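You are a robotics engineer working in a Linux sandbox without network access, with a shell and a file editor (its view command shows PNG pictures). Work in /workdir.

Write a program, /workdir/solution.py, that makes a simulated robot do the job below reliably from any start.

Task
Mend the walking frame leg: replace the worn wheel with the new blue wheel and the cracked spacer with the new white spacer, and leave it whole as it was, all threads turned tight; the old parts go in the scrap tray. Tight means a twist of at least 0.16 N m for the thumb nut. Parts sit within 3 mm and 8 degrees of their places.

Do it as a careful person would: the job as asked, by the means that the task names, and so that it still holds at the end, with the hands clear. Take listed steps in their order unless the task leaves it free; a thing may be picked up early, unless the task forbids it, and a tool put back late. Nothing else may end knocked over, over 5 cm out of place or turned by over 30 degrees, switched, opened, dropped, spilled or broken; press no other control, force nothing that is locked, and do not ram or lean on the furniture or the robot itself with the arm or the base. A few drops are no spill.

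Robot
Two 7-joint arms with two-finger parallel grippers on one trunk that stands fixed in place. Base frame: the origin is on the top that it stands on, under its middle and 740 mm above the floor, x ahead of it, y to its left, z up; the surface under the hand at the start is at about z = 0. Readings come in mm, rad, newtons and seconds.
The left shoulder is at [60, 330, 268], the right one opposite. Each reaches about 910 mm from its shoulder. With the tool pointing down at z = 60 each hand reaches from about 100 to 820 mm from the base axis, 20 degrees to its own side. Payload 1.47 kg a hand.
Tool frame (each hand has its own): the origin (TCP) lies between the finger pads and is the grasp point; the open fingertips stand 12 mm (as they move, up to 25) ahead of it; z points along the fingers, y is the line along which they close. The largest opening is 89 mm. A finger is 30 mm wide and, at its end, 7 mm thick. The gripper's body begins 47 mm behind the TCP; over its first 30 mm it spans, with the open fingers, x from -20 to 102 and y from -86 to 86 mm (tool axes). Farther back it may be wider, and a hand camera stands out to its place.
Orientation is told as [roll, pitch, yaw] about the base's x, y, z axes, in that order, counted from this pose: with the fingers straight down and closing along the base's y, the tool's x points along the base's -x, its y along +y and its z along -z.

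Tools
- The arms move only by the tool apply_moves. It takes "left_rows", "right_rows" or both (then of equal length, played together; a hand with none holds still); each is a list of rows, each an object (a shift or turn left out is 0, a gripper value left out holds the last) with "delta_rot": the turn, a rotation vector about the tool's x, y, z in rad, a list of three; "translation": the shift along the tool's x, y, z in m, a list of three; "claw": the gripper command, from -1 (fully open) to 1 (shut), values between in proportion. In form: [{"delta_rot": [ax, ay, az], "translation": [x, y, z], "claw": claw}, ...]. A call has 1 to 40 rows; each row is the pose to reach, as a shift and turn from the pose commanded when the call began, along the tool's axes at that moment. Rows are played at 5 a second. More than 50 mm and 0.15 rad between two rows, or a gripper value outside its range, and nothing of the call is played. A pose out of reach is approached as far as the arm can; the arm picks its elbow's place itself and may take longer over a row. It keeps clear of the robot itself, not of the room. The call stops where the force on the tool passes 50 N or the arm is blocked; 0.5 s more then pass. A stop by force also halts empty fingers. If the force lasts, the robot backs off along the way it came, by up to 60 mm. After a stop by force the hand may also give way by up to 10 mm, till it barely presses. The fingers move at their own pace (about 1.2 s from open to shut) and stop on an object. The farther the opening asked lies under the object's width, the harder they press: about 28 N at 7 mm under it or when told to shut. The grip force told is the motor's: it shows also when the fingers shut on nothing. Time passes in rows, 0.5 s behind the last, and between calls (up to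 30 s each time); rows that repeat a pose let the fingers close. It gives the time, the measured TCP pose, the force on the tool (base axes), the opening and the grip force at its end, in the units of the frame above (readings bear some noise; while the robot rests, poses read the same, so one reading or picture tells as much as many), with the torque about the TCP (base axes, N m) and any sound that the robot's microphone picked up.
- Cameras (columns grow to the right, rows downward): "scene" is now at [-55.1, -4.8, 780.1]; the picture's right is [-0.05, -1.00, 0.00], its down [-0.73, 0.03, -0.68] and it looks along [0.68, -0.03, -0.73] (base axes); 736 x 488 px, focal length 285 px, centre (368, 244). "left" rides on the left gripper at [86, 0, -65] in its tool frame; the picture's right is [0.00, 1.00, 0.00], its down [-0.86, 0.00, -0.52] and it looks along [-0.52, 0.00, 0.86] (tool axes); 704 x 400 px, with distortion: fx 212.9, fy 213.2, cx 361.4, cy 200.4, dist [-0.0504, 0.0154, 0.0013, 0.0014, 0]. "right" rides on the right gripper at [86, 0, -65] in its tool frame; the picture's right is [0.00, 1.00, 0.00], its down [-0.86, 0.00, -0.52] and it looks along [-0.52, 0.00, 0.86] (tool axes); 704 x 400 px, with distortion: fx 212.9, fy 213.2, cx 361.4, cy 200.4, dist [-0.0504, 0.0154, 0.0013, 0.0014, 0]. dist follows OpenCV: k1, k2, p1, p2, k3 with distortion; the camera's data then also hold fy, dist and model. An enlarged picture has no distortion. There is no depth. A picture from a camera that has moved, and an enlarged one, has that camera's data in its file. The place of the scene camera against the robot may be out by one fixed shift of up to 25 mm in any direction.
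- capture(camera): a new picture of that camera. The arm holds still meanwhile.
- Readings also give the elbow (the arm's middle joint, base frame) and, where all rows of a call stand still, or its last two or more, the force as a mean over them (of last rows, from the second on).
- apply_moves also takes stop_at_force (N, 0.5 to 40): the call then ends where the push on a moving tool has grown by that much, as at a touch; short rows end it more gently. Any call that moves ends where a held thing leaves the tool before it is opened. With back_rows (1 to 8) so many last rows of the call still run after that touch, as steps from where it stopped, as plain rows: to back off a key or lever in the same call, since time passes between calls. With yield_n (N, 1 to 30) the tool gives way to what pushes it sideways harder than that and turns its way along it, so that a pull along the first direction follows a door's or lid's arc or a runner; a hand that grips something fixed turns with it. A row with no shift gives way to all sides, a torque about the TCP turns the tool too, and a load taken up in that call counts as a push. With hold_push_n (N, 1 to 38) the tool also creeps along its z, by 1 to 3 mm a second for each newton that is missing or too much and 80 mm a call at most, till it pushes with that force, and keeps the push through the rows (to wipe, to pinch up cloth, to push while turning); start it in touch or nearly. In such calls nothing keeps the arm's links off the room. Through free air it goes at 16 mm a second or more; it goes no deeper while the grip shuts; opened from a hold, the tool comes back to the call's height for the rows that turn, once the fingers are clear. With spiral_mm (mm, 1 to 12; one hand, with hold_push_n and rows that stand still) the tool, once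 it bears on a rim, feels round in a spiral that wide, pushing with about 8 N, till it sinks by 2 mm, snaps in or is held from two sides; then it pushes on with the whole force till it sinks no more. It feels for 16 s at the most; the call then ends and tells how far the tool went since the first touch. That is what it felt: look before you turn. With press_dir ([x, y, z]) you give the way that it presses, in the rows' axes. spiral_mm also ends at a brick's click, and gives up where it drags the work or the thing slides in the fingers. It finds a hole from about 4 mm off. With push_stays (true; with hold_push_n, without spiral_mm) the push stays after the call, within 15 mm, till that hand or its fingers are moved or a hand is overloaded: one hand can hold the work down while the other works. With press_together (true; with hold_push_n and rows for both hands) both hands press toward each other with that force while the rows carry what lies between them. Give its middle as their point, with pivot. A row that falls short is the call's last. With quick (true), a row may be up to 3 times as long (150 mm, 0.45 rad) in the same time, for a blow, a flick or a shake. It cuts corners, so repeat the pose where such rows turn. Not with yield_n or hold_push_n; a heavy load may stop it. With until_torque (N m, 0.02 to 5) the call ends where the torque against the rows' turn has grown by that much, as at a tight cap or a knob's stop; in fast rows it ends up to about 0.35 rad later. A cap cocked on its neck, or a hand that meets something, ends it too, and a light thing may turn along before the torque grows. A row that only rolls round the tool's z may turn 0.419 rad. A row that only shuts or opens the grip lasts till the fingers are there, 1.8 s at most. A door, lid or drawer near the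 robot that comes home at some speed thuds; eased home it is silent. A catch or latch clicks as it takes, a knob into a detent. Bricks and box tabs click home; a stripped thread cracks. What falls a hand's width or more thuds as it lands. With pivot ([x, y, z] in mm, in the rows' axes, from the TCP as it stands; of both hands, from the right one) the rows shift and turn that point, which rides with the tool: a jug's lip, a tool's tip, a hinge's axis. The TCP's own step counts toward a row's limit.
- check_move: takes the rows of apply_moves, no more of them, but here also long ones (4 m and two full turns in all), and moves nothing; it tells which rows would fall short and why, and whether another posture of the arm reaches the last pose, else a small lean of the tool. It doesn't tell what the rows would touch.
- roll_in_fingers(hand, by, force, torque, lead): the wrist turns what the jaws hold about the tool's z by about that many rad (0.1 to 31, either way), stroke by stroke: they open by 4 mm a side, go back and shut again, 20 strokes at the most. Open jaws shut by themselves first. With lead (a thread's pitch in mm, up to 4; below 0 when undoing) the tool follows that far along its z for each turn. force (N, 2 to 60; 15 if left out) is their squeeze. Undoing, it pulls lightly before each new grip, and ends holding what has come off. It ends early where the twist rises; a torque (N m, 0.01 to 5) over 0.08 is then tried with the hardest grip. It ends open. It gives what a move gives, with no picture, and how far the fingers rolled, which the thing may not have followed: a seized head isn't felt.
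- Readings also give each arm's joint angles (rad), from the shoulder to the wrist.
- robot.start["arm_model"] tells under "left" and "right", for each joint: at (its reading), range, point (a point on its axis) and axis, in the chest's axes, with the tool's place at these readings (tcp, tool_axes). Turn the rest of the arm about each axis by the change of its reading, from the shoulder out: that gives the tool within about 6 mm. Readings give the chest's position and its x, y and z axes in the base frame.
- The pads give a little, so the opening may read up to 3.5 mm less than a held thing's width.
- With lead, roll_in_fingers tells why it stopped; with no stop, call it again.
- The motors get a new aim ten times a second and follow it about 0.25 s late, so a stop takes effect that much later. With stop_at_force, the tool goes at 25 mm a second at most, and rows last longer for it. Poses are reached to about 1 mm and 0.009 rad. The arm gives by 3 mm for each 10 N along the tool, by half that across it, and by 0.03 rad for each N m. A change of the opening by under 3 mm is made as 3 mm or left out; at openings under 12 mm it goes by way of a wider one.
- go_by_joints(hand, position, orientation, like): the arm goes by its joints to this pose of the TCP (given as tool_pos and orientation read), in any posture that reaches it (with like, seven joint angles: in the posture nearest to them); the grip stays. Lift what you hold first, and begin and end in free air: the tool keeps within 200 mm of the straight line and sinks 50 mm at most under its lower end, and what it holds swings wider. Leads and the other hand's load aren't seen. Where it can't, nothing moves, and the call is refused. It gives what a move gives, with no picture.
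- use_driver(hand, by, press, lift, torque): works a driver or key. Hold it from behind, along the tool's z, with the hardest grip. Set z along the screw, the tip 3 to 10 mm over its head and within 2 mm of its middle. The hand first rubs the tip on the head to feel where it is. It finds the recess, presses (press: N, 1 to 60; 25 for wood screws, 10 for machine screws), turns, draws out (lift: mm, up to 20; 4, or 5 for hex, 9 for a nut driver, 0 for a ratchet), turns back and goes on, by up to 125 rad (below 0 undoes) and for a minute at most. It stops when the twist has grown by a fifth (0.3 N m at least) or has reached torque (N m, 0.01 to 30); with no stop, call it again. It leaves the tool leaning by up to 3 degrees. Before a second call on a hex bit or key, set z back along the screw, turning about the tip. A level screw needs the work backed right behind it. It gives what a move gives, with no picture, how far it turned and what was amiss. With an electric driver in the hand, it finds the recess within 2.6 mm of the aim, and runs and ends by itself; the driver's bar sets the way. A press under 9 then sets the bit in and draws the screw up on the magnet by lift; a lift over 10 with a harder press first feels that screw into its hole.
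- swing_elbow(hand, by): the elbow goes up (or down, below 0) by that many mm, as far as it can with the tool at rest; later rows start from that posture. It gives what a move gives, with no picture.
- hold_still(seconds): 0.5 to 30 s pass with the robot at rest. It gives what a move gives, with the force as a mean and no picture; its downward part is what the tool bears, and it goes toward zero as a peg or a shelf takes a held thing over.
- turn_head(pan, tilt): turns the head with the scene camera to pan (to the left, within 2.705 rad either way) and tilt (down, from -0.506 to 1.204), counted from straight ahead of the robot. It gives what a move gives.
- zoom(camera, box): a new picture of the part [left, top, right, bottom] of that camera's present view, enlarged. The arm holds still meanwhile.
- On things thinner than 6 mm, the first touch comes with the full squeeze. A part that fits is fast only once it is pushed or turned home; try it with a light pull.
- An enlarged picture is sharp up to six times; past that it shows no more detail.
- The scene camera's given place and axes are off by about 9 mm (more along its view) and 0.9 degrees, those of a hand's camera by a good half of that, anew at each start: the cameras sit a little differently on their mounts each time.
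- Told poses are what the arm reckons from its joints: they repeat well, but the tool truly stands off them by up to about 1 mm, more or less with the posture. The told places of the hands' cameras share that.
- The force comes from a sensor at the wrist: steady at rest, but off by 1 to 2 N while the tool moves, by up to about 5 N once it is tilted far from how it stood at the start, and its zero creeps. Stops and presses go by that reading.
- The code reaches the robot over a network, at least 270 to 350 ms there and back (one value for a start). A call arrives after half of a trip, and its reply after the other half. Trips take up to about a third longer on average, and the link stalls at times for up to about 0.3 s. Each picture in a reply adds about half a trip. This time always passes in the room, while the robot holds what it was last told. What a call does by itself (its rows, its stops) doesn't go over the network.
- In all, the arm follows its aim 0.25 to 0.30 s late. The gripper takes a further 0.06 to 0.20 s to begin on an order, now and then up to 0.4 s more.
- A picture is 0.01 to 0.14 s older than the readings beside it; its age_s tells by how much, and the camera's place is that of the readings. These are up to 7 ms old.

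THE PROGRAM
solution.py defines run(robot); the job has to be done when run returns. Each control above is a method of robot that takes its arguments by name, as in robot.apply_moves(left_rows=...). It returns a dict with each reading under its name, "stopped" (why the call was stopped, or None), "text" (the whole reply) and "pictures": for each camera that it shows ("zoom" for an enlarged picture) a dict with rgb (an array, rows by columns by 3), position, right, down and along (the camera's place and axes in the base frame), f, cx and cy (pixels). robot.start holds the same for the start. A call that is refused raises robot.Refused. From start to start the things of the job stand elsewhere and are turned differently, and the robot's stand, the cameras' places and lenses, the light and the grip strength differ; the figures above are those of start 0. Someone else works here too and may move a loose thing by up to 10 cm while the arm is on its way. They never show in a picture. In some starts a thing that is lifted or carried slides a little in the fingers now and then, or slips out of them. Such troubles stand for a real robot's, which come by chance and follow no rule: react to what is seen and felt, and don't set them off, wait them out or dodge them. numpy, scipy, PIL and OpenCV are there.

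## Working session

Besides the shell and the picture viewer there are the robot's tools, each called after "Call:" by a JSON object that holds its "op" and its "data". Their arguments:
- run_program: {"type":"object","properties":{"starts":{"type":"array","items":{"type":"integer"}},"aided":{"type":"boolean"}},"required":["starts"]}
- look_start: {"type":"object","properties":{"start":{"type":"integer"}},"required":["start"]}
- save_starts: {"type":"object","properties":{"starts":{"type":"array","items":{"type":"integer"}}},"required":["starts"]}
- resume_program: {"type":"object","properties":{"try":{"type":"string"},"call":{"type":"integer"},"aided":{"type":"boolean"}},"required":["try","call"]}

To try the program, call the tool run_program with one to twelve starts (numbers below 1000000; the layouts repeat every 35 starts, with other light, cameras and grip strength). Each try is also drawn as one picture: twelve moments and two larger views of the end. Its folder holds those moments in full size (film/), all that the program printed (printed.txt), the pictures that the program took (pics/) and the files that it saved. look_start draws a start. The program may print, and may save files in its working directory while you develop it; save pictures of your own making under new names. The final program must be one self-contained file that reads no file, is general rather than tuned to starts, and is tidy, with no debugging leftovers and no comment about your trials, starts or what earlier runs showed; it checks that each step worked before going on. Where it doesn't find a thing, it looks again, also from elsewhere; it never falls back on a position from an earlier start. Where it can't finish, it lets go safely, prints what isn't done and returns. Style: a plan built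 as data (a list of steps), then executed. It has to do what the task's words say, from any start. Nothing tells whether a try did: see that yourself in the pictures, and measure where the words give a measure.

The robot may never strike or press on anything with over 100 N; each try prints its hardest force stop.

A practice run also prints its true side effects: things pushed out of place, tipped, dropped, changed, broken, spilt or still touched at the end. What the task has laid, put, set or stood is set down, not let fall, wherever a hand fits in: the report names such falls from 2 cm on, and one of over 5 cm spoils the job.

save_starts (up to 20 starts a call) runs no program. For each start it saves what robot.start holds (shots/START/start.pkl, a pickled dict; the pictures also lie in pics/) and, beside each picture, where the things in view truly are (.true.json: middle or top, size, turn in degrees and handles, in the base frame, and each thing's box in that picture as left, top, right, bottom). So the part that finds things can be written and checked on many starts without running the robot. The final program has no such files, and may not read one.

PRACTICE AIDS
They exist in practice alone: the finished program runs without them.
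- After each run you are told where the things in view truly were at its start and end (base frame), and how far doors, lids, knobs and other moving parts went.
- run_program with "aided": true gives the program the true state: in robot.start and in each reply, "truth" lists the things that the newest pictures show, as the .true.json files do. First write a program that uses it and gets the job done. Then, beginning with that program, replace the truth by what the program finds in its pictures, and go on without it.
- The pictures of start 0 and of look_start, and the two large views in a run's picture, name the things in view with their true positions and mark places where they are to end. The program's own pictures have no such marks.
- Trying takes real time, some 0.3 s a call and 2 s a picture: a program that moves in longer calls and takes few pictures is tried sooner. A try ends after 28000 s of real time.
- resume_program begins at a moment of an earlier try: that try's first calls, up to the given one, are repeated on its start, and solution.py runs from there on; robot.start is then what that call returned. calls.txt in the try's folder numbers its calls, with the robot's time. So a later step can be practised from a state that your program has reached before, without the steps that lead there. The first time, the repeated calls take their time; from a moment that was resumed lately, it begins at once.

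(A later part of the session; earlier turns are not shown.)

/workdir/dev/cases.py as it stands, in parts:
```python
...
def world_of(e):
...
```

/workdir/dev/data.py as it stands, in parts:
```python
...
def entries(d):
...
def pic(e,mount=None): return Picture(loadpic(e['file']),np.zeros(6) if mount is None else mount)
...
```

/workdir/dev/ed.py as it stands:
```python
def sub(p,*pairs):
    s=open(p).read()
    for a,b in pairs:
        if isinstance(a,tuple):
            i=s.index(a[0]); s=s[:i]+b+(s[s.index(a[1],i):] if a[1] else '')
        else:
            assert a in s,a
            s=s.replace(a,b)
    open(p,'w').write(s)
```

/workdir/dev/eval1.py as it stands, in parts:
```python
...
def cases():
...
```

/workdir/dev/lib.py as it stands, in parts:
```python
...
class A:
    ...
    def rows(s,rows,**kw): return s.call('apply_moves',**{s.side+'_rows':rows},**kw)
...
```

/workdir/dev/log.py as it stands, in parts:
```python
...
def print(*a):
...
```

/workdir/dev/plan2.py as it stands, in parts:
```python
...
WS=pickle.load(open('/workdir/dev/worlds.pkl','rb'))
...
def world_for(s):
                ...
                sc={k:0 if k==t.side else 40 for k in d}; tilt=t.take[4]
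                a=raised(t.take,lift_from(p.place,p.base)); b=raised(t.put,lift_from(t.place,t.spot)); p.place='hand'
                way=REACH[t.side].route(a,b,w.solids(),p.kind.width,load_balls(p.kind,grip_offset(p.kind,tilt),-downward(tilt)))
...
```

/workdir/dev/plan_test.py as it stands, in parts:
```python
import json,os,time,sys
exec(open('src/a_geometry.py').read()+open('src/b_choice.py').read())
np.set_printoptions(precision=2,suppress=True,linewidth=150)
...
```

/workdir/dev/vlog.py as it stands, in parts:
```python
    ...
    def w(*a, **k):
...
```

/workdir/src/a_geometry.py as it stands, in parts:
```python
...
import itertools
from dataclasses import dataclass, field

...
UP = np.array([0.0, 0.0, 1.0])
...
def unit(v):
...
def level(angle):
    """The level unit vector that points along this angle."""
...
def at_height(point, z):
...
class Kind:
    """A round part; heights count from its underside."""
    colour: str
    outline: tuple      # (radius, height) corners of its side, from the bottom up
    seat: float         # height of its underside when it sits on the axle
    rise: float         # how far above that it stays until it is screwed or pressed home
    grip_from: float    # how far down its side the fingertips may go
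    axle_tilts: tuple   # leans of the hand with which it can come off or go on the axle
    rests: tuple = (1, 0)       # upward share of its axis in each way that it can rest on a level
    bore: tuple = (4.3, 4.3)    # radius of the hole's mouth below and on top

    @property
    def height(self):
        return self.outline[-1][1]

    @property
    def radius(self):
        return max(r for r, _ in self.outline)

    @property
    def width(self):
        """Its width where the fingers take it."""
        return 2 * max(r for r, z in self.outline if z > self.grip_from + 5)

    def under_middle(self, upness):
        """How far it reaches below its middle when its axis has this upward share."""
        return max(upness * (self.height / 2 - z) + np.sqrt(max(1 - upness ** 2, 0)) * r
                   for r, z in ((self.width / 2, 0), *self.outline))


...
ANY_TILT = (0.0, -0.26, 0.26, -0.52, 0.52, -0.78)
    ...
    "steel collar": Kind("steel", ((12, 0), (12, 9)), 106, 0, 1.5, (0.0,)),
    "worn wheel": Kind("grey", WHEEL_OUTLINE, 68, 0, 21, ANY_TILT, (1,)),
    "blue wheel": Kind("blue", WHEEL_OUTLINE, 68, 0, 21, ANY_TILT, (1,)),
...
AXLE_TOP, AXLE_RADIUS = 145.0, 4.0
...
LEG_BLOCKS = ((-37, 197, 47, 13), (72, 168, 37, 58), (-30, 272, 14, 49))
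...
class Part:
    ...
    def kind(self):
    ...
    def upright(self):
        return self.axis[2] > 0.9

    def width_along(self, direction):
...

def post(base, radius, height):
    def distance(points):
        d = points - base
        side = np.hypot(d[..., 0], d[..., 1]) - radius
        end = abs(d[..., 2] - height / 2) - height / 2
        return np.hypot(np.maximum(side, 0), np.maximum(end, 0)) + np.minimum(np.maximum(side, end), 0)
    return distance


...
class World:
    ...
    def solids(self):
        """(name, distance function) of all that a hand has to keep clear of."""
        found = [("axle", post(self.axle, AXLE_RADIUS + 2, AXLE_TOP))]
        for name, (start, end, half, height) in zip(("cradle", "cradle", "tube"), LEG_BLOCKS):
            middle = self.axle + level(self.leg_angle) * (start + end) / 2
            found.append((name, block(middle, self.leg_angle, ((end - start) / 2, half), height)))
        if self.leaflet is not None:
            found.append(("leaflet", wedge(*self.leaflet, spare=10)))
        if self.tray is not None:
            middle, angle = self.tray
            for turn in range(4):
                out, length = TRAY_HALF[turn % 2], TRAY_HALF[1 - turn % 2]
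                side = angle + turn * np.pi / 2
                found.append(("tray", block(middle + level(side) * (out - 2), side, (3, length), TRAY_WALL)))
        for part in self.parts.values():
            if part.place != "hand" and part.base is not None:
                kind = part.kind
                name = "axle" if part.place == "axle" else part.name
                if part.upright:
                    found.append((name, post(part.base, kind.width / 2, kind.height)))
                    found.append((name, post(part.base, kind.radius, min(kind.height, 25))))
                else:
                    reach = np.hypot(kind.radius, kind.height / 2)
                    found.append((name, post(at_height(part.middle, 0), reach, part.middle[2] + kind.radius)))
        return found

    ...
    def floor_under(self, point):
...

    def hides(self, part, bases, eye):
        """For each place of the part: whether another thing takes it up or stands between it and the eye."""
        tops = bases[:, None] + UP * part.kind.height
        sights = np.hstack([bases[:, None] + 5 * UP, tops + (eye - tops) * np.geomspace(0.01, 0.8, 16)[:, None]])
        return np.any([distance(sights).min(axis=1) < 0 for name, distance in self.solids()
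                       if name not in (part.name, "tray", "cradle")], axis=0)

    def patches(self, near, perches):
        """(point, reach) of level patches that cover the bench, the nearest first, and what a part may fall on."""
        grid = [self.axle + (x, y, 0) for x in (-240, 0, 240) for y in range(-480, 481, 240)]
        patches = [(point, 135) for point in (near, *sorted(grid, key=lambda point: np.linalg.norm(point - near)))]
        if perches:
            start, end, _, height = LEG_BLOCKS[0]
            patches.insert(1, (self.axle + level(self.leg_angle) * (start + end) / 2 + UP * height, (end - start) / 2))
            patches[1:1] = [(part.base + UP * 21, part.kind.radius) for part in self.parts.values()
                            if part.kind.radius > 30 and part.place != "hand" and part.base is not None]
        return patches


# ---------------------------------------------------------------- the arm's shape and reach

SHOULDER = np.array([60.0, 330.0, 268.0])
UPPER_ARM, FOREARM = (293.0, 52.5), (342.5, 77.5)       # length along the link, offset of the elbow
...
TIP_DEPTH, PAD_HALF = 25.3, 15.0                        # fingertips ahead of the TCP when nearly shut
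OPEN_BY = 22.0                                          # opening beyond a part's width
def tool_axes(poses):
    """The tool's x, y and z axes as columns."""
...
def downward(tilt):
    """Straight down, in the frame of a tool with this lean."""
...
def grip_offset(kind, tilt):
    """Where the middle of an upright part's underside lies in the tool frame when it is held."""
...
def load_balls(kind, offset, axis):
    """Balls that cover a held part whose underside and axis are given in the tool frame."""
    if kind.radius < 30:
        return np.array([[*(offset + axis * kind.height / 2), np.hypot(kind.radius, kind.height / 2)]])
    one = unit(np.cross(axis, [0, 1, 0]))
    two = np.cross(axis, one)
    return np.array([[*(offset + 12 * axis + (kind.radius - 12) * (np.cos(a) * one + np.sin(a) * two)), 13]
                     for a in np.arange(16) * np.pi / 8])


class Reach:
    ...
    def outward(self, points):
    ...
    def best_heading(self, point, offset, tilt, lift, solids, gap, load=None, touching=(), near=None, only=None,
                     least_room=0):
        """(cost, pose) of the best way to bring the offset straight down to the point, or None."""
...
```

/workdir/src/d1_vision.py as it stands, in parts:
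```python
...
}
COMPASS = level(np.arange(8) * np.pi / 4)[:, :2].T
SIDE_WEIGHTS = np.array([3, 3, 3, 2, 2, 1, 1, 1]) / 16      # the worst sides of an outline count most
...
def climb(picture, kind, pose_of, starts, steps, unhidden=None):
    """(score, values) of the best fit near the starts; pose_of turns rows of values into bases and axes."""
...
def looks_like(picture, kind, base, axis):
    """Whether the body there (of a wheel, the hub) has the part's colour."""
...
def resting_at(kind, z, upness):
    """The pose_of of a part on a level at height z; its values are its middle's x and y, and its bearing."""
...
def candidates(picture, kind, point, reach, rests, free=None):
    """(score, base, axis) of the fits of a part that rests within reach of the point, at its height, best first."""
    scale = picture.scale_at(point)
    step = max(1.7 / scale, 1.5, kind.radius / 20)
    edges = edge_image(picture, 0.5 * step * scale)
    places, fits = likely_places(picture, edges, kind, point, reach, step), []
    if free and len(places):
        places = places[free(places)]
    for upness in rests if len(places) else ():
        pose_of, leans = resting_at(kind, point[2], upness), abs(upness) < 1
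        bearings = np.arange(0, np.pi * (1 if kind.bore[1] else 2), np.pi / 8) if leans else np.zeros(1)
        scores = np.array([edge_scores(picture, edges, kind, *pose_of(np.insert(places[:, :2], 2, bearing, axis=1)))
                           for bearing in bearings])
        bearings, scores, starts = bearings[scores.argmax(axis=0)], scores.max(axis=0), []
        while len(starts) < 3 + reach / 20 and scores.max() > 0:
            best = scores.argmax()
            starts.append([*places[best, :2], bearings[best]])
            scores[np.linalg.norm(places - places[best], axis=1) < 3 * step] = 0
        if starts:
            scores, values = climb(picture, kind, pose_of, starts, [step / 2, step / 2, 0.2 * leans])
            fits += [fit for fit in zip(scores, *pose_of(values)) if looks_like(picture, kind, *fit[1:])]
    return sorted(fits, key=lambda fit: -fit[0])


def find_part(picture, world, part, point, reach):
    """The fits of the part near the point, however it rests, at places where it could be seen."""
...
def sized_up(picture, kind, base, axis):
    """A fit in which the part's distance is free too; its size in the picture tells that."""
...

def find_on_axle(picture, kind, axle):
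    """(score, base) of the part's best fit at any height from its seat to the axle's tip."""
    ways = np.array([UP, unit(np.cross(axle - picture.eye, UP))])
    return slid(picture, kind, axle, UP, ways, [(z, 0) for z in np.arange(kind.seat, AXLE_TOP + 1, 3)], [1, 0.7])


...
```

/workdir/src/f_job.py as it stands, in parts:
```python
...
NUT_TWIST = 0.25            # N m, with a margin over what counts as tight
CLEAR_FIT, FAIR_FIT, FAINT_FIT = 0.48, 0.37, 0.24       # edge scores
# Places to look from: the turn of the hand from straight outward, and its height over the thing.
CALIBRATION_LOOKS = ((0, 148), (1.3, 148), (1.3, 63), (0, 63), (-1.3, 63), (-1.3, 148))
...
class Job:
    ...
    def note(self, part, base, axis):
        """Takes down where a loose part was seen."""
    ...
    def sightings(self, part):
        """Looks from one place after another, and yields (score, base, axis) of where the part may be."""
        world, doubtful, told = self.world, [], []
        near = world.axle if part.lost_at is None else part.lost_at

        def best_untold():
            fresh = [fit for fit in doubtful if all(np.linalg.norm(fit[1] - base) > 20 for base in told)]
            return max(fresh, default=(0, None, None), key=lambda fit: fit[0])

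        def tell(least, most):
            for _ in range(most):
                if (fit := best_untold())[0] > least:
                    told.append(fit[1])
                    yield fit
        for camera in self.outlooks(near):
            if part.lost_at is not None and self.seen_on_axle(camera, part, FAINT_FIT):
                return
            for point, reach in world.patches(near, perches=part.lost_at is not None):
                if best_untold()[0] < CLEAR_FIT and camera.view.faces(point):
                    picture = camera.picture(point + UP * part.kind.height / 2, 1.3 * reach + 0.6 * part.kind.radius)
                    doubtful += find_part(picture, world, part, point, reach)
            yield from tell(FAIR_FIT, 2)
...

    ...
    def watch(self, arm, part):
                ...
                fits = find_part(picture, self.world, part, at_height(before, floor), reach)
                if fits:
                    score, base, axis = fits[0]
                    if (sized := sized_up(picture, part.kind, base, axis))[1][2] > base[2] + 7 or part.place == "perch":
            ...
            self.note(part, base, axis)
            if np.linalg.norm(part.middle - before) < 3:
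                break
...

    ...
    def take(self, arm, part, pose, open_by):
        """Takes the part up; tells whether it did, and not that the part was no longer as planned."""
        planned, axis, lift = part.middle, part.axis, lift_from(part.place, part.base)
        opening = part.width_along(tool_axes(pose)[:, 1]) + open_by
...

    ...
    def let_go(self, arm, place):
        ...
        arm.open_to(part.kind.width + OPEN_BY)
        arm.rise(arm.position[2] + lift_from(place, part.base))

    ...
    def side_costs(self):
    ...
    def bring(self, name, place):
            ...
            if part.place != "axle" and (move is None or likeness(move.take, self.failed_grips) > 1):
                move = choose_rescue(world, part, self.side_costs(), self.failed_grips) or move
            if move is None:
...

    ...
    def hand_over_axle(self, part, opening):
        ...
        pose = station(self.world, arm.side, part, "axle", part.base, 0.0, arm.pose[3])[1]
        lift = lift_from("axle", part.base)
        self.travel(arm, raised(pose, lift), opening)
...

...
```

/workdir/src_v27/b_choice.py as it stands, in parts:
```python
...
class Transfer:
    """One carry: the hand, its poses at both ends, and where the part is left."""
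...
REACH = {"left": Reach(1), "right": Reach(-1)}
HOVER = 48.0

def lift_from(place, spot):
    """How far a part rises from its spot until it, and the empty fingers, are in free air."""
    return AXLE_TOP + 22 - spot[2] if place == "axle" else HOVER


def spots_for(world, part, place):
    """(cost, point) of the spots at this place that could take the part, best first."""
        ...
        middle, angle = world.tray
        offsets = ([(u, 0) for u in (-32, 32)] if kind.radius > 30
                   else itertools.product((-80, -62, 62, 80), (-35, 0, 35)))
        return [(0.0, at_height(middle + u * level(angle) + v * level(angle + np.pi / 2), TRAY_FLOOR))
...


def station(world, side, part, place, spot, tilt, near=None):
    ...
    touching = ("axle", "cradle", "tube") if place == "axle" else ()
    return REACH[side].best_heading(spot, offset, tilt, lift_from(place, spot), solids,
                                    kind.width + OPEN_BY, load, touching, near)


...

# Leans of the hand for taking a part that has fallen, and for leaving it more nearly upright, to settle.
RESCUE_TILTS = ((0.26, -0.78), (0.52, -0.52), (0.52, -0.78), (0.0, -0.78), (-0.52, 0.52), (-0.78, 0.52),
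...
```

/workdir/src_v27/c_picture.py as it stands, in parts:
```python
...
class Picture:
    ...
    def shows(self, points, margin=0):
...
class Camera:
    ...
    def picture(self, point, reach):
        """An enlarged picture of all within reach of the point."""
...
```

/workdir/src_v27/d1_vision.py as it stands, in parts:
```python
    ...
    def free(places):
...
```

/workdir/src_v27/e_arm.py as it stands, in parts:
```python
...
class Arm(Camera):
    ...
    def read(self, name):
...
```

View /workdir/m.png

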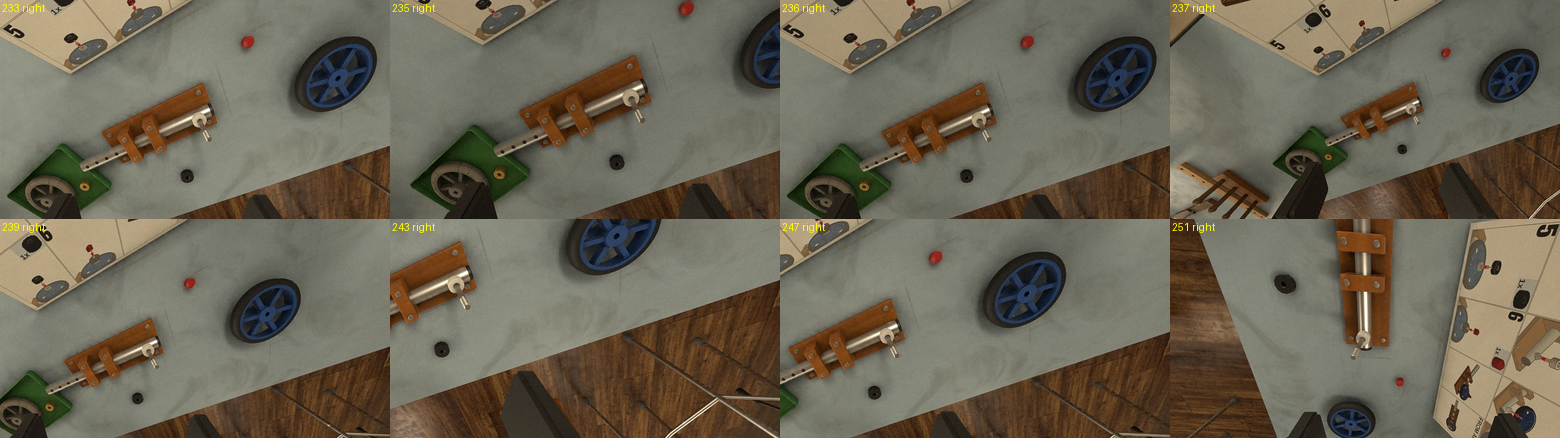

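```bash
cd /workdir && cat > t.py <<'E'
exec(open('dev/ed.py').read())
sub('src/a_geometry.py',
('from dataclasses import dataclass, field','from dataclasses import dataclass, field, replace'),
('''    def under_middle(self, upness):''','''    @property
    def is_wheel(self):
        return self.radius > self.width

    def under_middle(self, upness):'''),
('ANY_TILT, (1,)),','ANY_TILT, (1, 0.96, 0.86)),'),
('return self.axis[2] > 0.9\n','return self.axis[2] > 0.995\n'),
('''                if part.upright:
                    found.append((name, post(part.base, kind.width / 2, kind.height)))
                    found.append((name, post(part.base, kind.radius, min(kind.height, 25))))
                else:
                    reach = np.hypot(kind.radius, kind.height / 2)
                    found.append((name, post(at_height(part.middle, 0), reach, part.middle[2] + kind.radius)))
''','''                found.append((name, post(part.base, kind.width / 2, kind.height, part.axis)))
                found.append((name, post(part.base, kind.radius, min(kind.height, 25), part.axis)))
'''),
('''def post(base, radius, height):
    def distance(points):
        d = points - base
        side = np.hypot(d[..., 0], d[..., 1]) - radius
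        end = abs(d[..., 2] - height / 2) - height / 2
''','''def post(base, radius, height, axis=UP):
    def distance(points):
        along = (points - base) @ axis
        side = np.linalg.norm(points - base - along[..., None] * axis, axis=-1) - radius
        end = abs(along - height / 2) - height / 2
'''),
(('''    def hides(self''','''    def hides(self'''),'''    def perches(self, part):
        """(middle, radius) of the top sides of the wheels on which a small part may have come to rest."""
        return [(wheel.base + UP * wheel.kind.grip_from, wheel.kind.radius) for wheel in self.parts.values()
                if wheel.kind.is_wheel and not part.kind.is_wheel and wheel.place != "hand" and wheel.base is not None]

    def bears(self, part, middle, upness):
        """Whether there is something for the part to rest on at this place."""
        lowest = middle[2] - part.kind.under_middle(upness)
        levels = [self.floor_under(middle)] + [top[2] for top, radius in self.perches(part)
                                               if np.linalg.norm((middle - top)[:2]) < radius]
        return -7 < lowest < 40 if part.kind.is_wheel else min(abs(lowest - z) for z in levels) < 9

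'''),
(('''    def patches(self''','''

# ---------------------------------------------------------------- the arm's shape'''),'''    def patches(self, part):
        """(point, reach) of level patches that cover the bench, and what the part may have fallen on."""
        near = self.axle if part.lost_at is None else part.lost_at
        grid = [self.axle + (x, y, 0) for x in (-240, 0, 240) for y in range(-480, 481, 240)]
        patches = [(point, 135) for point in (near, *sorted(grid, key=lambda point: np.linalg.norm(point - near)))]
        if part.lost_at is not None:
            start, end, _, height = LEG_BLOCKS[0]
            plate = self.axle + level(self.leg_angle) * (start + end) / 2 + UP * height, (end - start) / 2
            patches[1:1] = [*self.perches(part), plate]
        return patches
'''),
('    if kind.radius < 30:\n','    if not kind.is_wheel:\n'),
)
sub('src/b_choice.py',
('if kind.radius > 30\n','if kind.is_wheel\n'),
('''def lift_from(place, spot):
    """How far a part rises from its spot until it, and the empty fingers, are in free air."""
    return AXLE_TOP + 22 - spot[2] if place == "axle" else HOVER
''','''def lift_from(world, part, spot):
    """How far a part rises from its spot until it, and the empty fingers, are in free air."""
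    round_axle = np.linalg.norm((spot - world.axle)[:2]) < part.kind.radius
    return AXLE_TOP + 22 - spot[2] + part.kind.radius * np.hypot(*part.axis[:2]) if round_axle else HOVER
'''),
('lift_from(place, spot), solids,','lift_from(world, part, spot), solids,'),
(('# Leans of the hand for taking a part that has fallen',None),'''# ---------------------------------------------------------------- standing up a part that has fallen

# Leans of the hand for taking such a part and for leaving it: turned by so much, it settles the new way up.
TURNING_TILTS = [(take, put) for take in ANY_TILT for put in (*ANY_TILT, -1.05) if abs(take - put) > 1]
RESCUE_OPEN_BY = 13.0


def rescue_grip(part, upness, take_tilt, put_tilt, shifts):
    """Where in the tool frame the fallen part's middle should lie so that the fingertips stay off the bench."""
    if part.kind.is_wheel:
        return grip_offset(part.kind, put_tilt) - downward(put_tilt) * part.kind.height / 2
    middles = np.array([(x, 0, z) for x in shifts for z in range(12, 24)], float)

    def fingers_below(tilt, part_upness):
        corner = PAD_HALF * abs(np.sin(tilt)) + TIP_DEPTH * np.cos(tilt)
        return corner - middles @ downward(tilt) - part.kind.under_middle(part_upness)
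    cost = np.maximum(fingers_below(put_tilt, upness), 0) + 0.6 * middles[:, 2] + 0.2 * abs(middles[:, 0])
    return middles[np.argmin(cost + 10 * np.maximum(fingers_below(take_tilt, part.axis[2]) + 1.2, 0))]


def likeness(pose, poses):
    """How many of the poses are much like this one."""
    return sum(np.linalg.norm((pose - other) * [1, 1, 1, 20, 20]) < 8 for other in poses)


def rescue_holds(part, turning):
    """(heading, lean to take, lean to leave, upward share of the axis then) of the ways to hold a fallen part."""
    bearing, upness = np.arctan2(part.axis[1], part.axis[0]), part.axis[2]
    quarters = range(4) if abs(upness) < 0.2 and not turning else (0, 2)
    for heading in [None] if abs(upness) > 0.995 else [bearing + quarter * np.pi / 2 for quarter in quarters]:
        lean = np.arctan2(part.axis @ level(heading or 0.0), upness)
        if not turning:
            yield from ((heading, tilt, tilt, upness) for tilt in ANY_TILT)
        elif part.kind.is_wheel:
            yield from ((heading, tilt + lean, tilt, 1.0) for tilt in ANY_TILT)
        else:
            for take, put in TURNING_TILTS:
                then = np.cos(lean + put - take)
                then = abs(then) if part.kind.bore[1] else then
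                if then > 0.85 or (upness < -0.5 and then > -0.3):
                    yield heading, take, put, then


def rescue_takes(world, part, turning, side_costs, failed, shifts=(range(-8, 9), [-9], [9])):
    """(cost, side, pose, grip, lean to leave) of the ways to take a fallen part, best first."""
    solids, takes = [solid for solid in world.solids() if solid[0] != part.name], []
    lift = lift_from(world, part, part.base)
    for (heading, take_tilt, put_tilt, upness), shift in itertools.product(rescue_holds(part, turning), shifts):
        grip = rescue_grip(part, upness, take_tilt, put_tilt, shift)
        gap = part.width_along(level((heading or 0.0) + np.pi / 2)) + RESCUE_OPEN_BY
        for side, reach in REACH.items():
            if take := reach.best_heading(part.middle, grip, take_tilt, lift, solids, gap, only=heading, least_room=-11):
                cost = take[0] + side_costs[side] + 200 * (1 - upness) + 4 * grip[2] + abs(grip[0])
                cost += 30 * abs(put_tilt) + 150 * likeness(take[1], failed)
                takes.append((cost, side, take[1], grip, put_tilt))
    return sorted(takes, key=lambda take: take[0])


def rescue_carries(world, part, place, takes, turns=(None,)):
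    """The carries that these takes allow, best first; turns are the hand's at the end, from straight outward."""
    solids = [solid for solid in world.solids() if solid[0] != part.name]
    spots, carries = spots_for(world, part, place), []
    for (cost, side, take, grip, tilt), (spot_cost, spot), turn in itertools.product(
            takes, spots[:240:1 + len(spots) // 40], turns):
        reach, axis = REACH[side], part.axis @ tool_axes(take)
        middle = spot + UP * part.kind.under_middle(-axis @ downward(tilt))
        if put := reach.best_heading(middle, grip, tilt, HOVER, solids, part.kind.width + OPEN_BY,
                                     load_balls(part.kind, grip - axis * part.kind.height / 2, axis), near=take[3],
                                     only=None if turn is None else reach.outward(spot) + turn, least_room=5):
            carries.append(Transfer(side, take, put[1], place, spot, cost + put[0] + spot_cost / 2, RESCUE_OPEN_BY))
    return sorted(carries, key=lambda carry: carry.cost)


def choose_rescue(world, part, place, side_costs, failed):
    """The best carry for a part that has fallen or is hemmed in, or None.

    It is stood up on the bench, or else laid where that can be done next; scrap goes to the tray as it is.
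    failed holds the poses in which the fingers did not get it.
    """
    plain = rescue_takes(world, part, False, side_costs, failed)[:6]
    carries = []
    if place == "tray" and not part.kind.is_wheel:
        carries += rescue_carries(world, part, "tray", plain)[:1]
    if part.upright:
        carries += rescue_carries(world, part, "bench", plain)[:1]
    else:
        carries += rescue_carries(world, part, "bench", rescue_takes(world, part, True, side_costs, failed)[:12])[:1]
        for carry in rescue_carries(world, part, "bench", plain[:1], (0, -1.4, 1.4))[:24]:
            axis = tool_axes(carry.put) @ (part.axis @ tool_axes(carry.take))
            laid = replace(part, axis=axis, base=part.base + (carry.spot - at_height(part.middle, 0)) * [1, 1, 0])
            for onward, *_ in rescue_takes(world, laid, True, side_costs, [], [range(-8, 9)])[:1]:
                carries.append(replace(carry, cost=carry.cost + onward - 200 * (1 - part.axis[2])))
    return min(carries, key=lambda carry: carry.cost - 400 * (carry.place == place == "tray"), default=None)
'''))
sub('src/d1_vision.py',
('''        bearings = np.arange(0, np.pi * (1 if kind.bore[1] else 2), np.pi / 8) if leans else np.zeros(1)
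''','''        bearings = np.arange(16 if not kind.bore[1] else 8) * np.pi / (4 if kind.is_wheel else 8) if leans else np.zeros(1)
'''),
('''    return sorted(fits, key=lambda fit: -fit[0])
''','''    fits = [fit for fit in fits if not free or free(at_height(fit[1] + fit[2] * kind.height / 2, point[2])[None])]
    return sorted(fits, key=lambda fit: -fit[0])
'''),
('''def find_on_axle(''','''def leaned(picture, kind, base, axis):
    """(score, base, axis) of a fit in which the part's distance and lean are free too."""
    middle = base + axis * kind.height / 2
    ray = unit(middle - picture.eye)
    side = unit(np.cross(ray, UP))

    def pose_of(values):
        axes = unit(axis + np.insert(values[:, 3:], 2, 0, axis=1))
        return middle + values[:, :3] @ [side, np.cross(ray, side), ray] - axes * kind.height / 2, axes
    scores, values = climb(picture, kind, pose_of, [(0, 0, nearer, 0, 0) for nearer in (0, -15)], [2, 2, 6, 0.08, 0.08])
    base, axis = (rows[scores.argmax()] for rows in pose_of(values))
    return scores.max() * looks_like(picture, kind, base, axis), base, axis


def closer_fit(picture, world, part, score, base, axis):
    """(score, base, axis) of a fit again, freed from its level if the part seems to rest on something else."""
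    if part.kind.is_wheel and (axis[2] < 1 or score < CLEAR_FIT):
        score, base, axis = leaned(picture, part.kind, base, axis)
    elif (sized := sized_up(picture, part.kind, base, axis))[1][2] > base[2] + 7 or part.place == "perch":
        score, base = sized
    return score * world.bears(part, base + axis * part.kind.height / 2, axis[2]), base, axis


def find_on_axle('''),
('''COMPASS =''','''CLEAR_FIT, FAIR_FIT, FAINT_FIT = 0.48, 0.37, 0.24       # edge scores
COMPASS ='''))
sub('src/f_job.py',
('''CLEAR_FIT, FAIR_FIT, FAINT_FIT = 0.48, 0.37, 0.24       # edge scores
''',''),
('world.patches(near, perches=part.lost_at is not None)','world.patches(part)'),
(('''                if fits:
                    score, base, axis = fits[0]''','''            if np.linalg.norm(part.middle - before) < 3:'''),
'''                if fits and (fit := closer_fit(picture, self.world, part, *fits[0]))[0] > FAIR_FIT:
                    break
            else:
                return False
            self.note(part, *fit[1:])
'''),
('lift_from(part.place, part.base)','lift_from(self.world, part, part.base)'),
('lift_from(place, part.base)','lift_from(self.world, part, part.base)'),
('lift_from("axle", part.base)','lift_from(self.world, part, part.base)'),
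('choose_rescue(world, part, self.side_costs(), self.failed_grips)','choose_rescue(world, part, place, self.side_costs(), self.failed_grips)'),
)
E
python3 t.py && sed -i 's/lift_from(p.place,p.base)/lift_from(w,p,p.base)/; s/lift_from(t.place,t.spot)/lift_from(w,p,t.spot)/' dev/plan2.py && cat > dev/resc.py <<'E'
exec(open('/workdir/dev/plan2.py').read().split("if __name__")[0])
rng=np.random.default_rng(int(sys.argv[1])); S=[s for s in sorted(WS)]
import collections; res=collections.Counter()
for i in range(int(sys.argv[2])):
    s=S[rng.integers(len(S))]; w=world_for(s)
    name=['end cap','end cap','steel collar','white spacer','thumb nut','blue wheel','cracked spacer'][i%7]
    for n in ('end cap','thumb nut','steel collar','worn wheel','cracked spacer'):
        w.parts[n].place='hand'
    p=w.parts[name]; k=p.kind; p.place='bench'
    u=rng.choice([0,0,0,-0.7,-1]) if name=='end cap' else 0.9 if k.is_wheel else 0
    while True:
        c=w.axle+[rng.uniform(-150,220),rng.uniform(-300,300),0]
        if min(d(c+UP*10) for n,d in w.solids() if n!=name)>k.radius+3: break
    b,a=resting_at(k,0,u)(np.array([[c[0],c[1],rng.uniform(0,6.28)]])); p.base,p.axis=b[0],a[0]
    out=[]; t0=time.time(); ok=False
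    for j in range(5):
        m=choose_rescue(w,p,'tray' if name=='cracked spacer' else 'axle',{'left':0,'right':40},[])
        if m is None: out.append('NONE'); break
        ax=tool_axes(m.put)@(p.axis@tool_axes(m.take)); out.append(f"{m.side[0]}{m.take[4]:.2f}>{m.put[4]:.2f}/{m.cost:.0f}")
        u2=abs(ax[2]) if k.bore[1] else ax[2]
        if u2>0.85 or m.place=='tray': ok=True; break
        u2=0 if u2>-0.5 else u2
        b,a=resting_at(k,0,u2)(np.array([[m.spot[0],m.spot[1],np.arctan2(ax[1],ax[0])]])); p.base,p.axis=b[0],a[0]
    res[ok]+=1
    print(s,name,u,c[:2].round(),*out,'%.0fs'%(time.time()-t0),flush=True)
print(res)
E
timeout 500 python3 dev/resc.py 1 21
```

```text
18 end cap 0.0 [ 742. -224.] r0.00>0.00/282 l0.26>0.26/253 l0.52>-0.52/178 3s
8 end cap 0.0 [ 732. -128.] l-0.52>0.52/226 1s
63 steel collar 0 [803. 217.] l-0.26>-0.26/263 l0.00>0.00/228 l0.00>0.00/226 l0.00>0.00/226 l0.00>0.00/226 8s
4 white spacer 0 [449. 272.] l0.00>0.00/245 l0.00>0.00/210 l0.00>0.00/210 l0.00>0.00/210 l0.00>0.00/210 8s
11 thumb nut 0 [621. 156.] l0.00>0.00/178 l0.00>0.00/171 l0.00>0.00/171 l0.00>0.00/171 l0.00>0.00/171 9s
3 blue wheel 0.9 [705. 146.] l-0.45>0.00/126 3s
13 cracked spacer 0 [781.   5.] r-0.52>-0.52/428 1s
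30 end cap 0.0 [420. 303.] l0.52>-0.52/175 2s
7 end cap -1.0 [706. 141.] l0.00>0.00/476 l0.00>0.00/452 l0.00>0.00/452 l0.00>0.00/452 l0.00>0.00/452 7s
32 steel collar 0 [470. 124.] l0.26>0.26/225 l0.00>0.00/199 l0.00>0.00/198 l0.00>0.00/198 l0.00>0.00/198 7s
63 white spacer 0 [496. -71.] l0.00>0.00/279 l0.00>0.00/205 l0.00>0.00/204 l0.00>0.00/204 l0.00>0.00/204 7s
34 thumb nut 0 [780. 286.] l-0.52>0.52/160 1s
2 blue wheel 0.9 [507. 105.] l-0.45>0.00/134 4s
24 cracked spacer 0 [ 587. -257.] r0.00>0.00/453 2s
20 end cap 0.0 [581. 125.] l-0.52>0.52/223 1s
5 end cap 0.0 [811. -31.] r-0.52>-0.52/443 l0.00>0.00/235 l0.00>0.00/224 l0.52>-0.52/173 4s
10 steel collar 0 [ 809. -164.] r-0.26>-0.26/362 l-0.52>0.52/194 2s
12 white spacer 0 [672. 209.] l0.00>0.00/203 l0.00>0.00/200 l0.00>0.00/199 l0.00>0.00/199 l0.00>0.00/199 8s
4 thumb nut 0 [701. 126.] l-0.52>0.52/174 2s
14 blue wheel 0.9 [750. 105.] l0.52>0.52/292 1s
25 cracked spacer 0 [661. 291.] l0.00>0.00/222 l0.00>0.00/204 l0.00>0.00/204 l0.00>0.00/204 l0.00>0.00/204 8s
Counter({True: 13, False: 8})
```

```bash
cd /workdir && cat > t.py <<'E'
exec(open('dev/ed.py').read())
sub('src/b_choice.py',
(('''    plain = rescue_takes(world, part, False''',None),'''    def stood_up(lying, shunned):
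        return rescue_carries(world, lying, "bench", rescue_takes(world, lying, True, side_costs, shunned)[:12])

    def onward_cost(carry):
        axis = tool_axes(carry.put) @ (part.axis @ tool_axes(carry.take))
        laid = replace(part, axis=axis, base=at_height(carry.spot, part.middle[2]) - axis * part.kind.height / 2)
        return min((take[0] for take in rescue_takes(world, laid, True, side_costs, [], [range(-8, 9)])
                    if abs(take[4]) < 0.6), default=np.inf)
    plain = rescue_takes(world, part, False, side_costs, failed)[:6]
    carries = rescue_carries(world, part, "tray", plain) if place == "tray" and not part.kind.is_wheel else []
    if not carries:
        carries = rescue_carries(world, part, "bench", plain) if part.upright else stood_up(part, failed)
    if not carries:
        carries = sorted(rescue_carries(world, part, "bench", plain[:2], (0, -1.4, 1.4))[:40],
                         key=lambda carry: carry.cost + onward_cost(carry))
    return carries[0] if carries else None
'''))
sub('src/b_choice.py',(('''    def stood_up(''','''    def onward_cost'''),''),
('''    if not carries:
        carries = rescue_carries(world, part, "bench", plain) if part.upright else stood_up(part, failed)
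''','''    if not carries:
        takes = plain if part.upright else rescue_takes(world, part, True, side_costs, failed)[:12]
        carries = rescue_carries(world, part, "bench", takes)
'''))
E
python3 t.py; (timeout 550 python3 dev/resc.py 1 42 > r1.txt & timeout 550 python3 dev/resc.py 2 42 > r2.txt; wait); cat r1.txt r2.txt | awk 'NF>8 || /NONE|Count/ || /\/[4-9][0-9][0-9]/'
```

```text
18 end cap 0.0 [ 742. -224.] r0.00>0.00/348 l0.26>0.26/320 l0.52>-0.52/177 4s
8 end cap 0.0 [ 732. -128.] l-0.52>0.52/226 1s
63 steel collar 0 [803. 217.] l-0.26>-0.26/344 l0.52>-0.52/161 3s
4 white spacer 0 [449. 272.] l0.00>0.00/316 l0.52>-0.52/165 4s
11 thumb nut 0 [621. 156.] l0.00>0.00/281 l0.52>-0.52/150 3s
13 cracked spacer 0 [781.   5.] r-0.52>-0.52/428 0s
7 end cap -1.0 [706. 141.] l0.00>0.00/539 l-0.26>-0.26/522 l-0.26>-0.26/525 l-0.26>-0.26/525 l-0.26>-0.26/525 11s
32 steel collar 0 [470. 124.] l0.26>0.26/299 l0.52>-0.52/165 3s
24 cracked spacer 0 [ 587. -257.] r0.00>0.00/453 0s
5 end cap 0.0 [811. -31.] r-0.52>-0.52/503 l0.00>0.00/309 l0.52>-0.52/173 3s
10 steel collar 0 [ 809. -164.] r-0.26>-0.26/398 l-0.52>0.52/194 2s
12 white spacer 0 [672. 209.] l0.00>0.00/279 l0.00>0.00/275 l0.00>0.00/275 l0.00>0.00/275 l0.00>0.00/275 12s
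25 cracked spacer 0 [661. 291.] l0.00>0.00/295 l0.00>0.00/282 l0.00>0.00/280 l0.00>0.00/280 l0.00>0.00/280 12s
27 end cap 0.0 [519. -80.] l0.00>0.00/324 l0.52>-0.52/178 2s
26 white spacer 0 [ 711. -247.] r-0.52>0.52/230 1s
31 end cap -0.7 [496.  39.] r-0.52>0.52/334 r-0.52>0.52/217 1s
25 end cap 0.0 [ 775. -250.] r-0.52>0.52/249 1s
17 steel collar 0 [ 623. -142.] l-0.52>0.52/246 1s
5 thumb nut 0 [ 713. -237.] r0.52>-0.52/374 1s
26 blue wheel 0.9 [796. -36.] NONE 0s
2 cracked spacer 0 [ 616. -290.] r0.00>0.00/350 1s
19 end cap 0.0 [ 792. -217.] r-0.26>-0.26/402 r-0.52>0.52/253 1s
24 end cap -0.7 [705. -94.] r0.00>0.00/526 l-0.52>-0.52/512 l0.52>-0.52/300 l-0.52>0.52/187 3s
63 white spacer 0 [793. 118.] l-0.26>-0.26/358 l0.52>-0.52/157 2s
34 thumb nut 0 [753. 353.] l0.00>0.00/306 l0.52>-0.52/156 3s
Counter({True: 38, False: 4})
12 end cap -0.7 [660. -97.] r0.00>0.00/514 l-0.52>0.52/300 l-0.26>-0.26/315 l0.52>-0.52/179 4s
20 steel collar 0 [683.  27.] l0.00>0.00/313 l0.00>0.00/280 l0.00>0.00/280 l0.00>0.00/280 l0.00>0.00/280 12s
10 white spacer 0 [596.  70.] l0.00>0.00/318 l0.00>0.00/282 l0.00>0.00/282 l0.00>0.00/282 l0.00>0.00/282 12s
22 cracked spacer 0 [660. 257.] l0.00>0.00/288 l0.00>0.00/285 l0.52>-0.52/163 6s
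23 end cap 0.0 [617. 288.] l0.00>0.00/302 l0.52>-0.52/176 2s
32 end cap 0.0 [ 470. -200.] l0.00>0.00/323 l0.52>-0.52/177 3s
63 blue wheel 0.9 [ 482. -348.] r0.45>0.00/181 3s
17 end cap -1.0 [668. -15.] l0.00>0.00/540 l0.00>0.00/493 l0.00>0.00/493 l0.00>0.00/493 l0.00>0.00/493 8s
7 end cap 0.0 [ 797. -224.] r-0.52>0.52/269 1s
20 white spacer 0 [ 550. -304.] r-0.52>0.52/248 1s
24 cracked spacer 0 [648. 202.] l0.00>0.00/325 l0.52>-0.52/163 3s
7 end cap -1.0 [609.  41.] l0.00>0.00/508 l-0.26>-0.26/522 l-0.26>-0.26/525 l-0.26>-0.26/525 l-0.26>-0.26/525 9s
5 end cap -1.0 [ 784. -378.] r-0.26>-0.26/580 l0.00>0.00/498 l0.00>0.00/498 l0.00>0.00/498 l0.00>0.00/498 9s
31 steel collar 0 [ 617. -358.] r0.52>-0.52/348 1s
22 thumb nut 0 [ 704. -144.] r0.00>0.00/362 l-0.52>0.52/144 2s
20 blue wheel 0.9 [ 479. -308.] r0.45>0.00/203 1s
11 cracked spacer 0 [ 693. -239.] r0.00>0.00/304 1s
4 end cap -1.0 [481.  74.] l0.00>0.00/514 l0.00>0.00/480 l0.00>0.00/480 l0.00>0.00/480 l0.00>0.00/480 10s
14 end cap -0.7 [422. -78.] l-0.52>0.52/359 l-0.52>0.52/201 1s
20 steel collar 0 [696. 225.] l0.00>0.00/279 l0.00>0.00/287 l0.00>0.00/280 l0.00>0.00/280 l0.00>0.00/280 11s
5 cracked spacer 0 [ 741. -114.] r-0.26>-0.26/371 0s
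19 end cap 0.0 [ 766. -243.] r0.26>0.26/426 l0.52>-0.52/202 1s
26 end cap 0.0 [445. 114.] l0.26>0.26/356 l0.52>-0.52/173 2s
2 steel collar 0 [ 726. -148.] r-0.52>0.52/219 1s
8 thumb nut 0 [ 699. -140.] l-0.52>0.52/184 1s
5 blue wheel 0.9 [786. -41.] NONE 0s
Counter({True: 34, False: 8})
```

```bash
cd /workdir && cat > t.py <<'E'
exec(open('dev/ed.py').read())
sub('src/b_choice.py',
('(upness < -0.5 and then > -0.3)','(upness < -0.5 and then > upness + 0.45)'),
(('''def rescue_carries(''','''def choose_rescue'''),'''def rescue_carries(world, part, place, takes, turns=(None,)):
    """The carries that the best takes allow, best first; turns are the hand's at the end, from straight outward."""
    solids = [solid for solid in world.solids() if solid[0] != part.name]
    spots, carries = spots_for(world, part, place), []
    for cost, side, take, grip, tilt in takes:
        reach, axis = REACH[side], part.axis @ tool_axes(take)
        load = load_balls(part.kind, grip - axis * part.kind.height / 2, axis)
        for (spot_cost, spot), turn in itertools.product(spots[:240:min(1 + len(spots) // 40, 8)], turns):
            if put := reach.best_heading(spot + UP * part.kind.under_middle(-axis @ downward(tilt)), grip, tilt, HOVER,
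                                         solids, part.kind.width + OPEN_BY, load, near=take[3], least_room=5,
                                         only=None if turn is None else reach.outward(spot) + turn):
                carries.append(Transfer(side, take, put[1], place, spot, cost + put[0] + spot_cost / 2, RESCUE_OPEN_BY))
        if len(carries) > 40:
            break
    return sorted(carries, key=lambda carry: carry.cost)


'''),
('side_costs, failed)[:12]','side_costs, failed)'),('side_costs, failed)[:6]','side_costs, failed)'),('plain[:2], (0','plain, (0'),
('30 * abs(put_tilt)','80 * abs(put_tilt)'))
E
python3 t.py; (timeout 550 python3 dev/resc.py 1 42 > r1.txt & timeout 550 python3 dev/resc.py 2 42 > r2.txt; wait); cat r1.txt r2.txt | awk 'NF>9 || /NONE|Count/'; cat r1.txt r2.txt | grep -o ">[-0-9.]*" | sort | uniq -c
```

```text
18 end cap 0.0 [ 742. -224.] r0.00>0.00/355 l0.52>-0.52/218 2s
7 end cap -1.0 [706. 141.] l-0.52>0.52/577 l0.00>0.00/444 l0.52>-0.52/272 l-0.26>-0.26/369 l0.52>-0.52/196 5s
10 steel collar 0 [ 809. -164.] r-0.26>-0.26/409 l-0.52>0.52/207 3s
26 blue wheel 0.9 [796. -36.] NONE 0s
19 end cap 0.0 [ 792. -217.] r-0.26>-0.26/385 l0.52>-0.52/233 2s
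24 end cap -0.7 [705. -94.] r-0.26>-0.26/530 l-0.52>0.52/327 l0.52>-0.52/206 2s
Counter({True: 41, False: 1})
12 end cap -0.7 [660. -97.] r0.00>0.00/526 l-0.52>0.52/337 l-0.52>0.52/220 4s
17 end cap -1.0 [668. -15.] l-0.52>0.52/521 l-0.26>-0.26/459 l0.52>-0.52/273 r0.52>-0.52/251 5s
7 end cap -1.0 [609.  41.] l-0.52>0.52/489 l0.00>0.00/444 l0.52>-0.52/272 l-0.26>-0.26/369 l0.52>-0.52/196 6s
5 end cap -1.0 [ 784. -378.] r-0.52>0.52/541 r0.00>0.00/489 l0.52>-0.52/269 l-0.26>-0.26/357 l0.52>-0.52/197 5s
22 thumb nut 0 [ 704. -144.] r0.00>0.00/362 l-0.52>0.52/173 3s
4 end cap -1.0 [481.  74.] l0.52>-0.52/493 l0.52>0.52/473 l0.52>-0.52/274 l-0.26>-0.26/350 l0.52>-0.52/201 5s
19 end cap 0.0 [ 766. -243.] r0.00>0.00/393 l0.52>-0.52/204 2s
5 blue wheel 0.9 [786. -41.] NONE 0s
Counter({True: 41, False: 1})
     16 >-0.26
     38 >-0.52
     21 >0.00
      1 >0.26
     44 >0.52
```

```bash
cd /workdir && cat > t.py <<'E'
exec(open('dev/ed.py').read())
sub('src/b_choice.py',
('''for put in (*ANY_TILT, -1.05) if''','''for put in ANY_TILT if'''),
('''        if not turning:
            yield from ((heading, tilt, tilt, upness) for tilt in ANY_TILT)
        elif part.kind.is_wheel:
            yield from ((heading, tilt + lean, tilt, 1.0) for tilt in ANY_TILT)
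''','''        if part.kind.is_wheel:
            yield from ((heading, tilt + lean, tilt, 1.0) for tilt in ANY_TILT)
        elif not turning:
            yield from ((heading, tilt, tilt, upness) for tilt in ANY_TILT)
'''))
E
python3 t.py; cat > t.py <<'E'
exec(open('/workdir/dev/cases.py').read())
import time
for s,name,lo,hi in ((25,'blue wheel',200,330),(17,'worn wheel',100,260),(20,'steel collar',100,180)):
    k=0
    for e in entries(f'runs/028_start{s}'):
        if not lo<e['n']<hi or name not in e['truth'] or e['cam']=='scene' or e.get('part')!=name: continue
        t=e['truth'][name]; c=np.array(t['centre'],float); p=pic(e,e['mount']); w=world_of(e); part=w.parts[name]
        if s==20:
            if e['why'][1]!='watch' or part.base is None: continue
            r=find_part(p,w,part,at_height(part.middle,89),20); print(s,e['n'],r and (r[0][0],closer_fit(p,w,part,*r[0]))); continue
        if t['tilt']<3 or not p.shows(c,60) or k>5: continue
        k+=1; t0=time.time(); r=find_part(p,w,part,at_height(c,0)+[40,-30,0],135); t1=time.time()
        f=r and closer_fit(p,w,part,*r[0])
        print(s,e['n'],e['why'][1],c,t['tilt'],r and (round(r[0][0],2),r[0][1]+19*r[0][2],r[0][2]),f and (round(f[0],2),f[1]+19*f[2],round(np.degrees(np.arccos(f[2][2])))),'%.1f %.1f'%(t1-t0,time.time()-t1))
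E
python3 t.py
```

```text
25 216 sightings [585. 112.  44.] 28 (np.float64(0.56), array([586.09, 111.06,  42.21]), array([-0.07,  0.51,  0.86])) (np.float64(0.6), array([585.23, 111.91,  44.18]), 26) 1.4 0.4
25 219 sightings [585. 112.  44.] 28 (np.float64(0.56), array([585.8 , 111.06,  42.21]), array([-0.08,  0.5 ,  0.86])) (np.float64(0.59), array([585.91, 111.22,  43.  ]), 29) 1.4 0.5
25 221 sightings [585. 112.  44.] 28 (np.float64(0.56), array([586.  , 110.96,  42.21]), array([-0.07,  0.51,  0.86])) (np.float64(0.62), array([585.41, 112.  ,  45.02]), 27) 1.5 0.4
25 222 sightings [585. 112.  44.] 28 (np.float64(0.57), array([586.  , 111.26,  42.21]), array([-0.06,  0.51,  0.86])) (np.float64(0.61), array([585.11, 111.97,  44.4 ]), 27) 1.5 0.4
25 225 sightings [585. 112.  44.] 28 (np.float64(0.55), array([585.8 , 111.16,  42.21]), array([-0.07,  0.51,  0.86])) (np.float64(0.6), array([585.67, 112.1 ,  43.38]), 26) 1.4 0.4
25 231 sightings [585. 112.  44.] 28 (np.float64(0.48), array([586.48, 111.06,  42.21]), array([-0.05,  0.51,  0.86])) (np.float64(0.56), array([585.86, 112.03,  43.97]), 26) 1.4 0.4
17 104 sightings [ 704. -179.   29.] 10 (np.float64(0.44), array([ 702.95, -178.67,   29.02]), array([ 0.04, -0.28,  0.96])) (np.float64(0.57), array([ 703.75, -180.72,   28.95]), 10) 3.6 0.4
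17 105 sightings [ 704. -179.   29.] 10 (np.float64(0.4), array([ 707.54, -183.36,   29.02]), array([-0.28,  0.  ,  0.96])) (np.float64(0.55), array([ 704.  , -180.79,   28.71]), 9) 3.3 0.4
17 108 sightings [ 704. -179.   29.] 10 (np.float64(0.49), array([ 704.7 , -178.86,   29.02]), array([-0.12, -0.25,  0.96])) (np.float64(0.59), array([ 704.14, -180.78,   29.3 ]), 10) 2.8 0.4
17 110 sightings [ 704. -179.   29.] 10 (np.float64(0.3), array([ 706.85, -179.55,   29.02]), array([-0.19, -0.21,  0.96])) (np.float64(0.52), array([ 705.5 , -180.46,   29.79]), 10) 1.7 0.4
17 111 sightings [ 704. -179.   29.] 10 (np.float64(0.36), array([ 706.46, -179.55,   29.02]), array([-0.2 , -0.2 ,  0.96])) (np.float64(0.57), array([ 705.66, -180.13,   30.01]), 10) 3.7 0.4
17 112 sightings [ 704. -179.   29.] 10 (np.float64(0.24), array([ 704.61, -177.59,   29.02]), array([-0.13, -0.25,  0.96])) (np.float64(0.4), array([ 703.76, -179.36,   29.77]), 10) 1.7 0.4
20 153 (np.float64(0.28598881358232764), (np.float64(0.0), array([549.6 , -52.1 ,  91.55]), array([0.8 , 0.59, 0.  ])))
20 154 (np.float64(0.248935772099248), (np.float64(0.24913662752771748), array([555.48, -55.65, 100.6 ]), array([0.71, 0.71, 0.  ])))
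20 155 (np.float64(0.41926121377765935), (np.float64(0.0), array([ 604.55, -123.99,   98.49]), array([ 1.  , -0.05,  0.  ])))
20 156 (np.float64(0.4111810172168817), (np.float64(0.0), array([ 603.44, -124.64,   96.12]), array([1., 0., 0.])))
20 158 (np.float64(0.44928418671353887), (np.float64(0.0), array([ 602.2 , -130.89,   98.41]), array([1. , 0.1, 0. ])))
20 159 (np.float64(0.42598369909249706), (np.float64(0.0), array([ 601.13, -130.69,  101.73]), array([ 1.  , -0.02,  0.  ])))
20 165 (np.float64(0.43277025492909865), (np.float64(0.0), array([ 597.73, -132.07,   99.76]), array([1.  , 0.05, 0.  ])))
20 166 (np.float64(0.42403531960041774), (np.float64(0.0), array([ 601.5 , -131.88,  100.26]), array([1.  , 0.05, 0.  ])))
20 173 (np.float64(0.1587588872319562), (np.float64(0.0), array([ 580.63, -140.1 ,   98.24]), array([-0.05,  1.  ,  0.  ])))
20 174 (np.float64(0.16172599461478143), (np.float64(0.0), array([ 602.97, -140.48,   95.66]), array([0.05, 1.  , 0.  ])))
20 176 (np.float64(0.4757869294316386), (np.float64(0.0), array([ 599.24, -139.05,   98.62]), array([ 0.98, -0.2 ,  0.  ])))
20 177 (np.float64(0.4782537485894923), (np.float64(0.0), array([ 599.24, -138.91,   98.32]), array([ 0.98, -0.2 ,  0.  ])))
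20 179 (np.float64(0.45239043516759536), (np.float64(0.0), array([ 609.34, -137.33,  101.29]), array([0.99, 0.15, 0.  ])))
```

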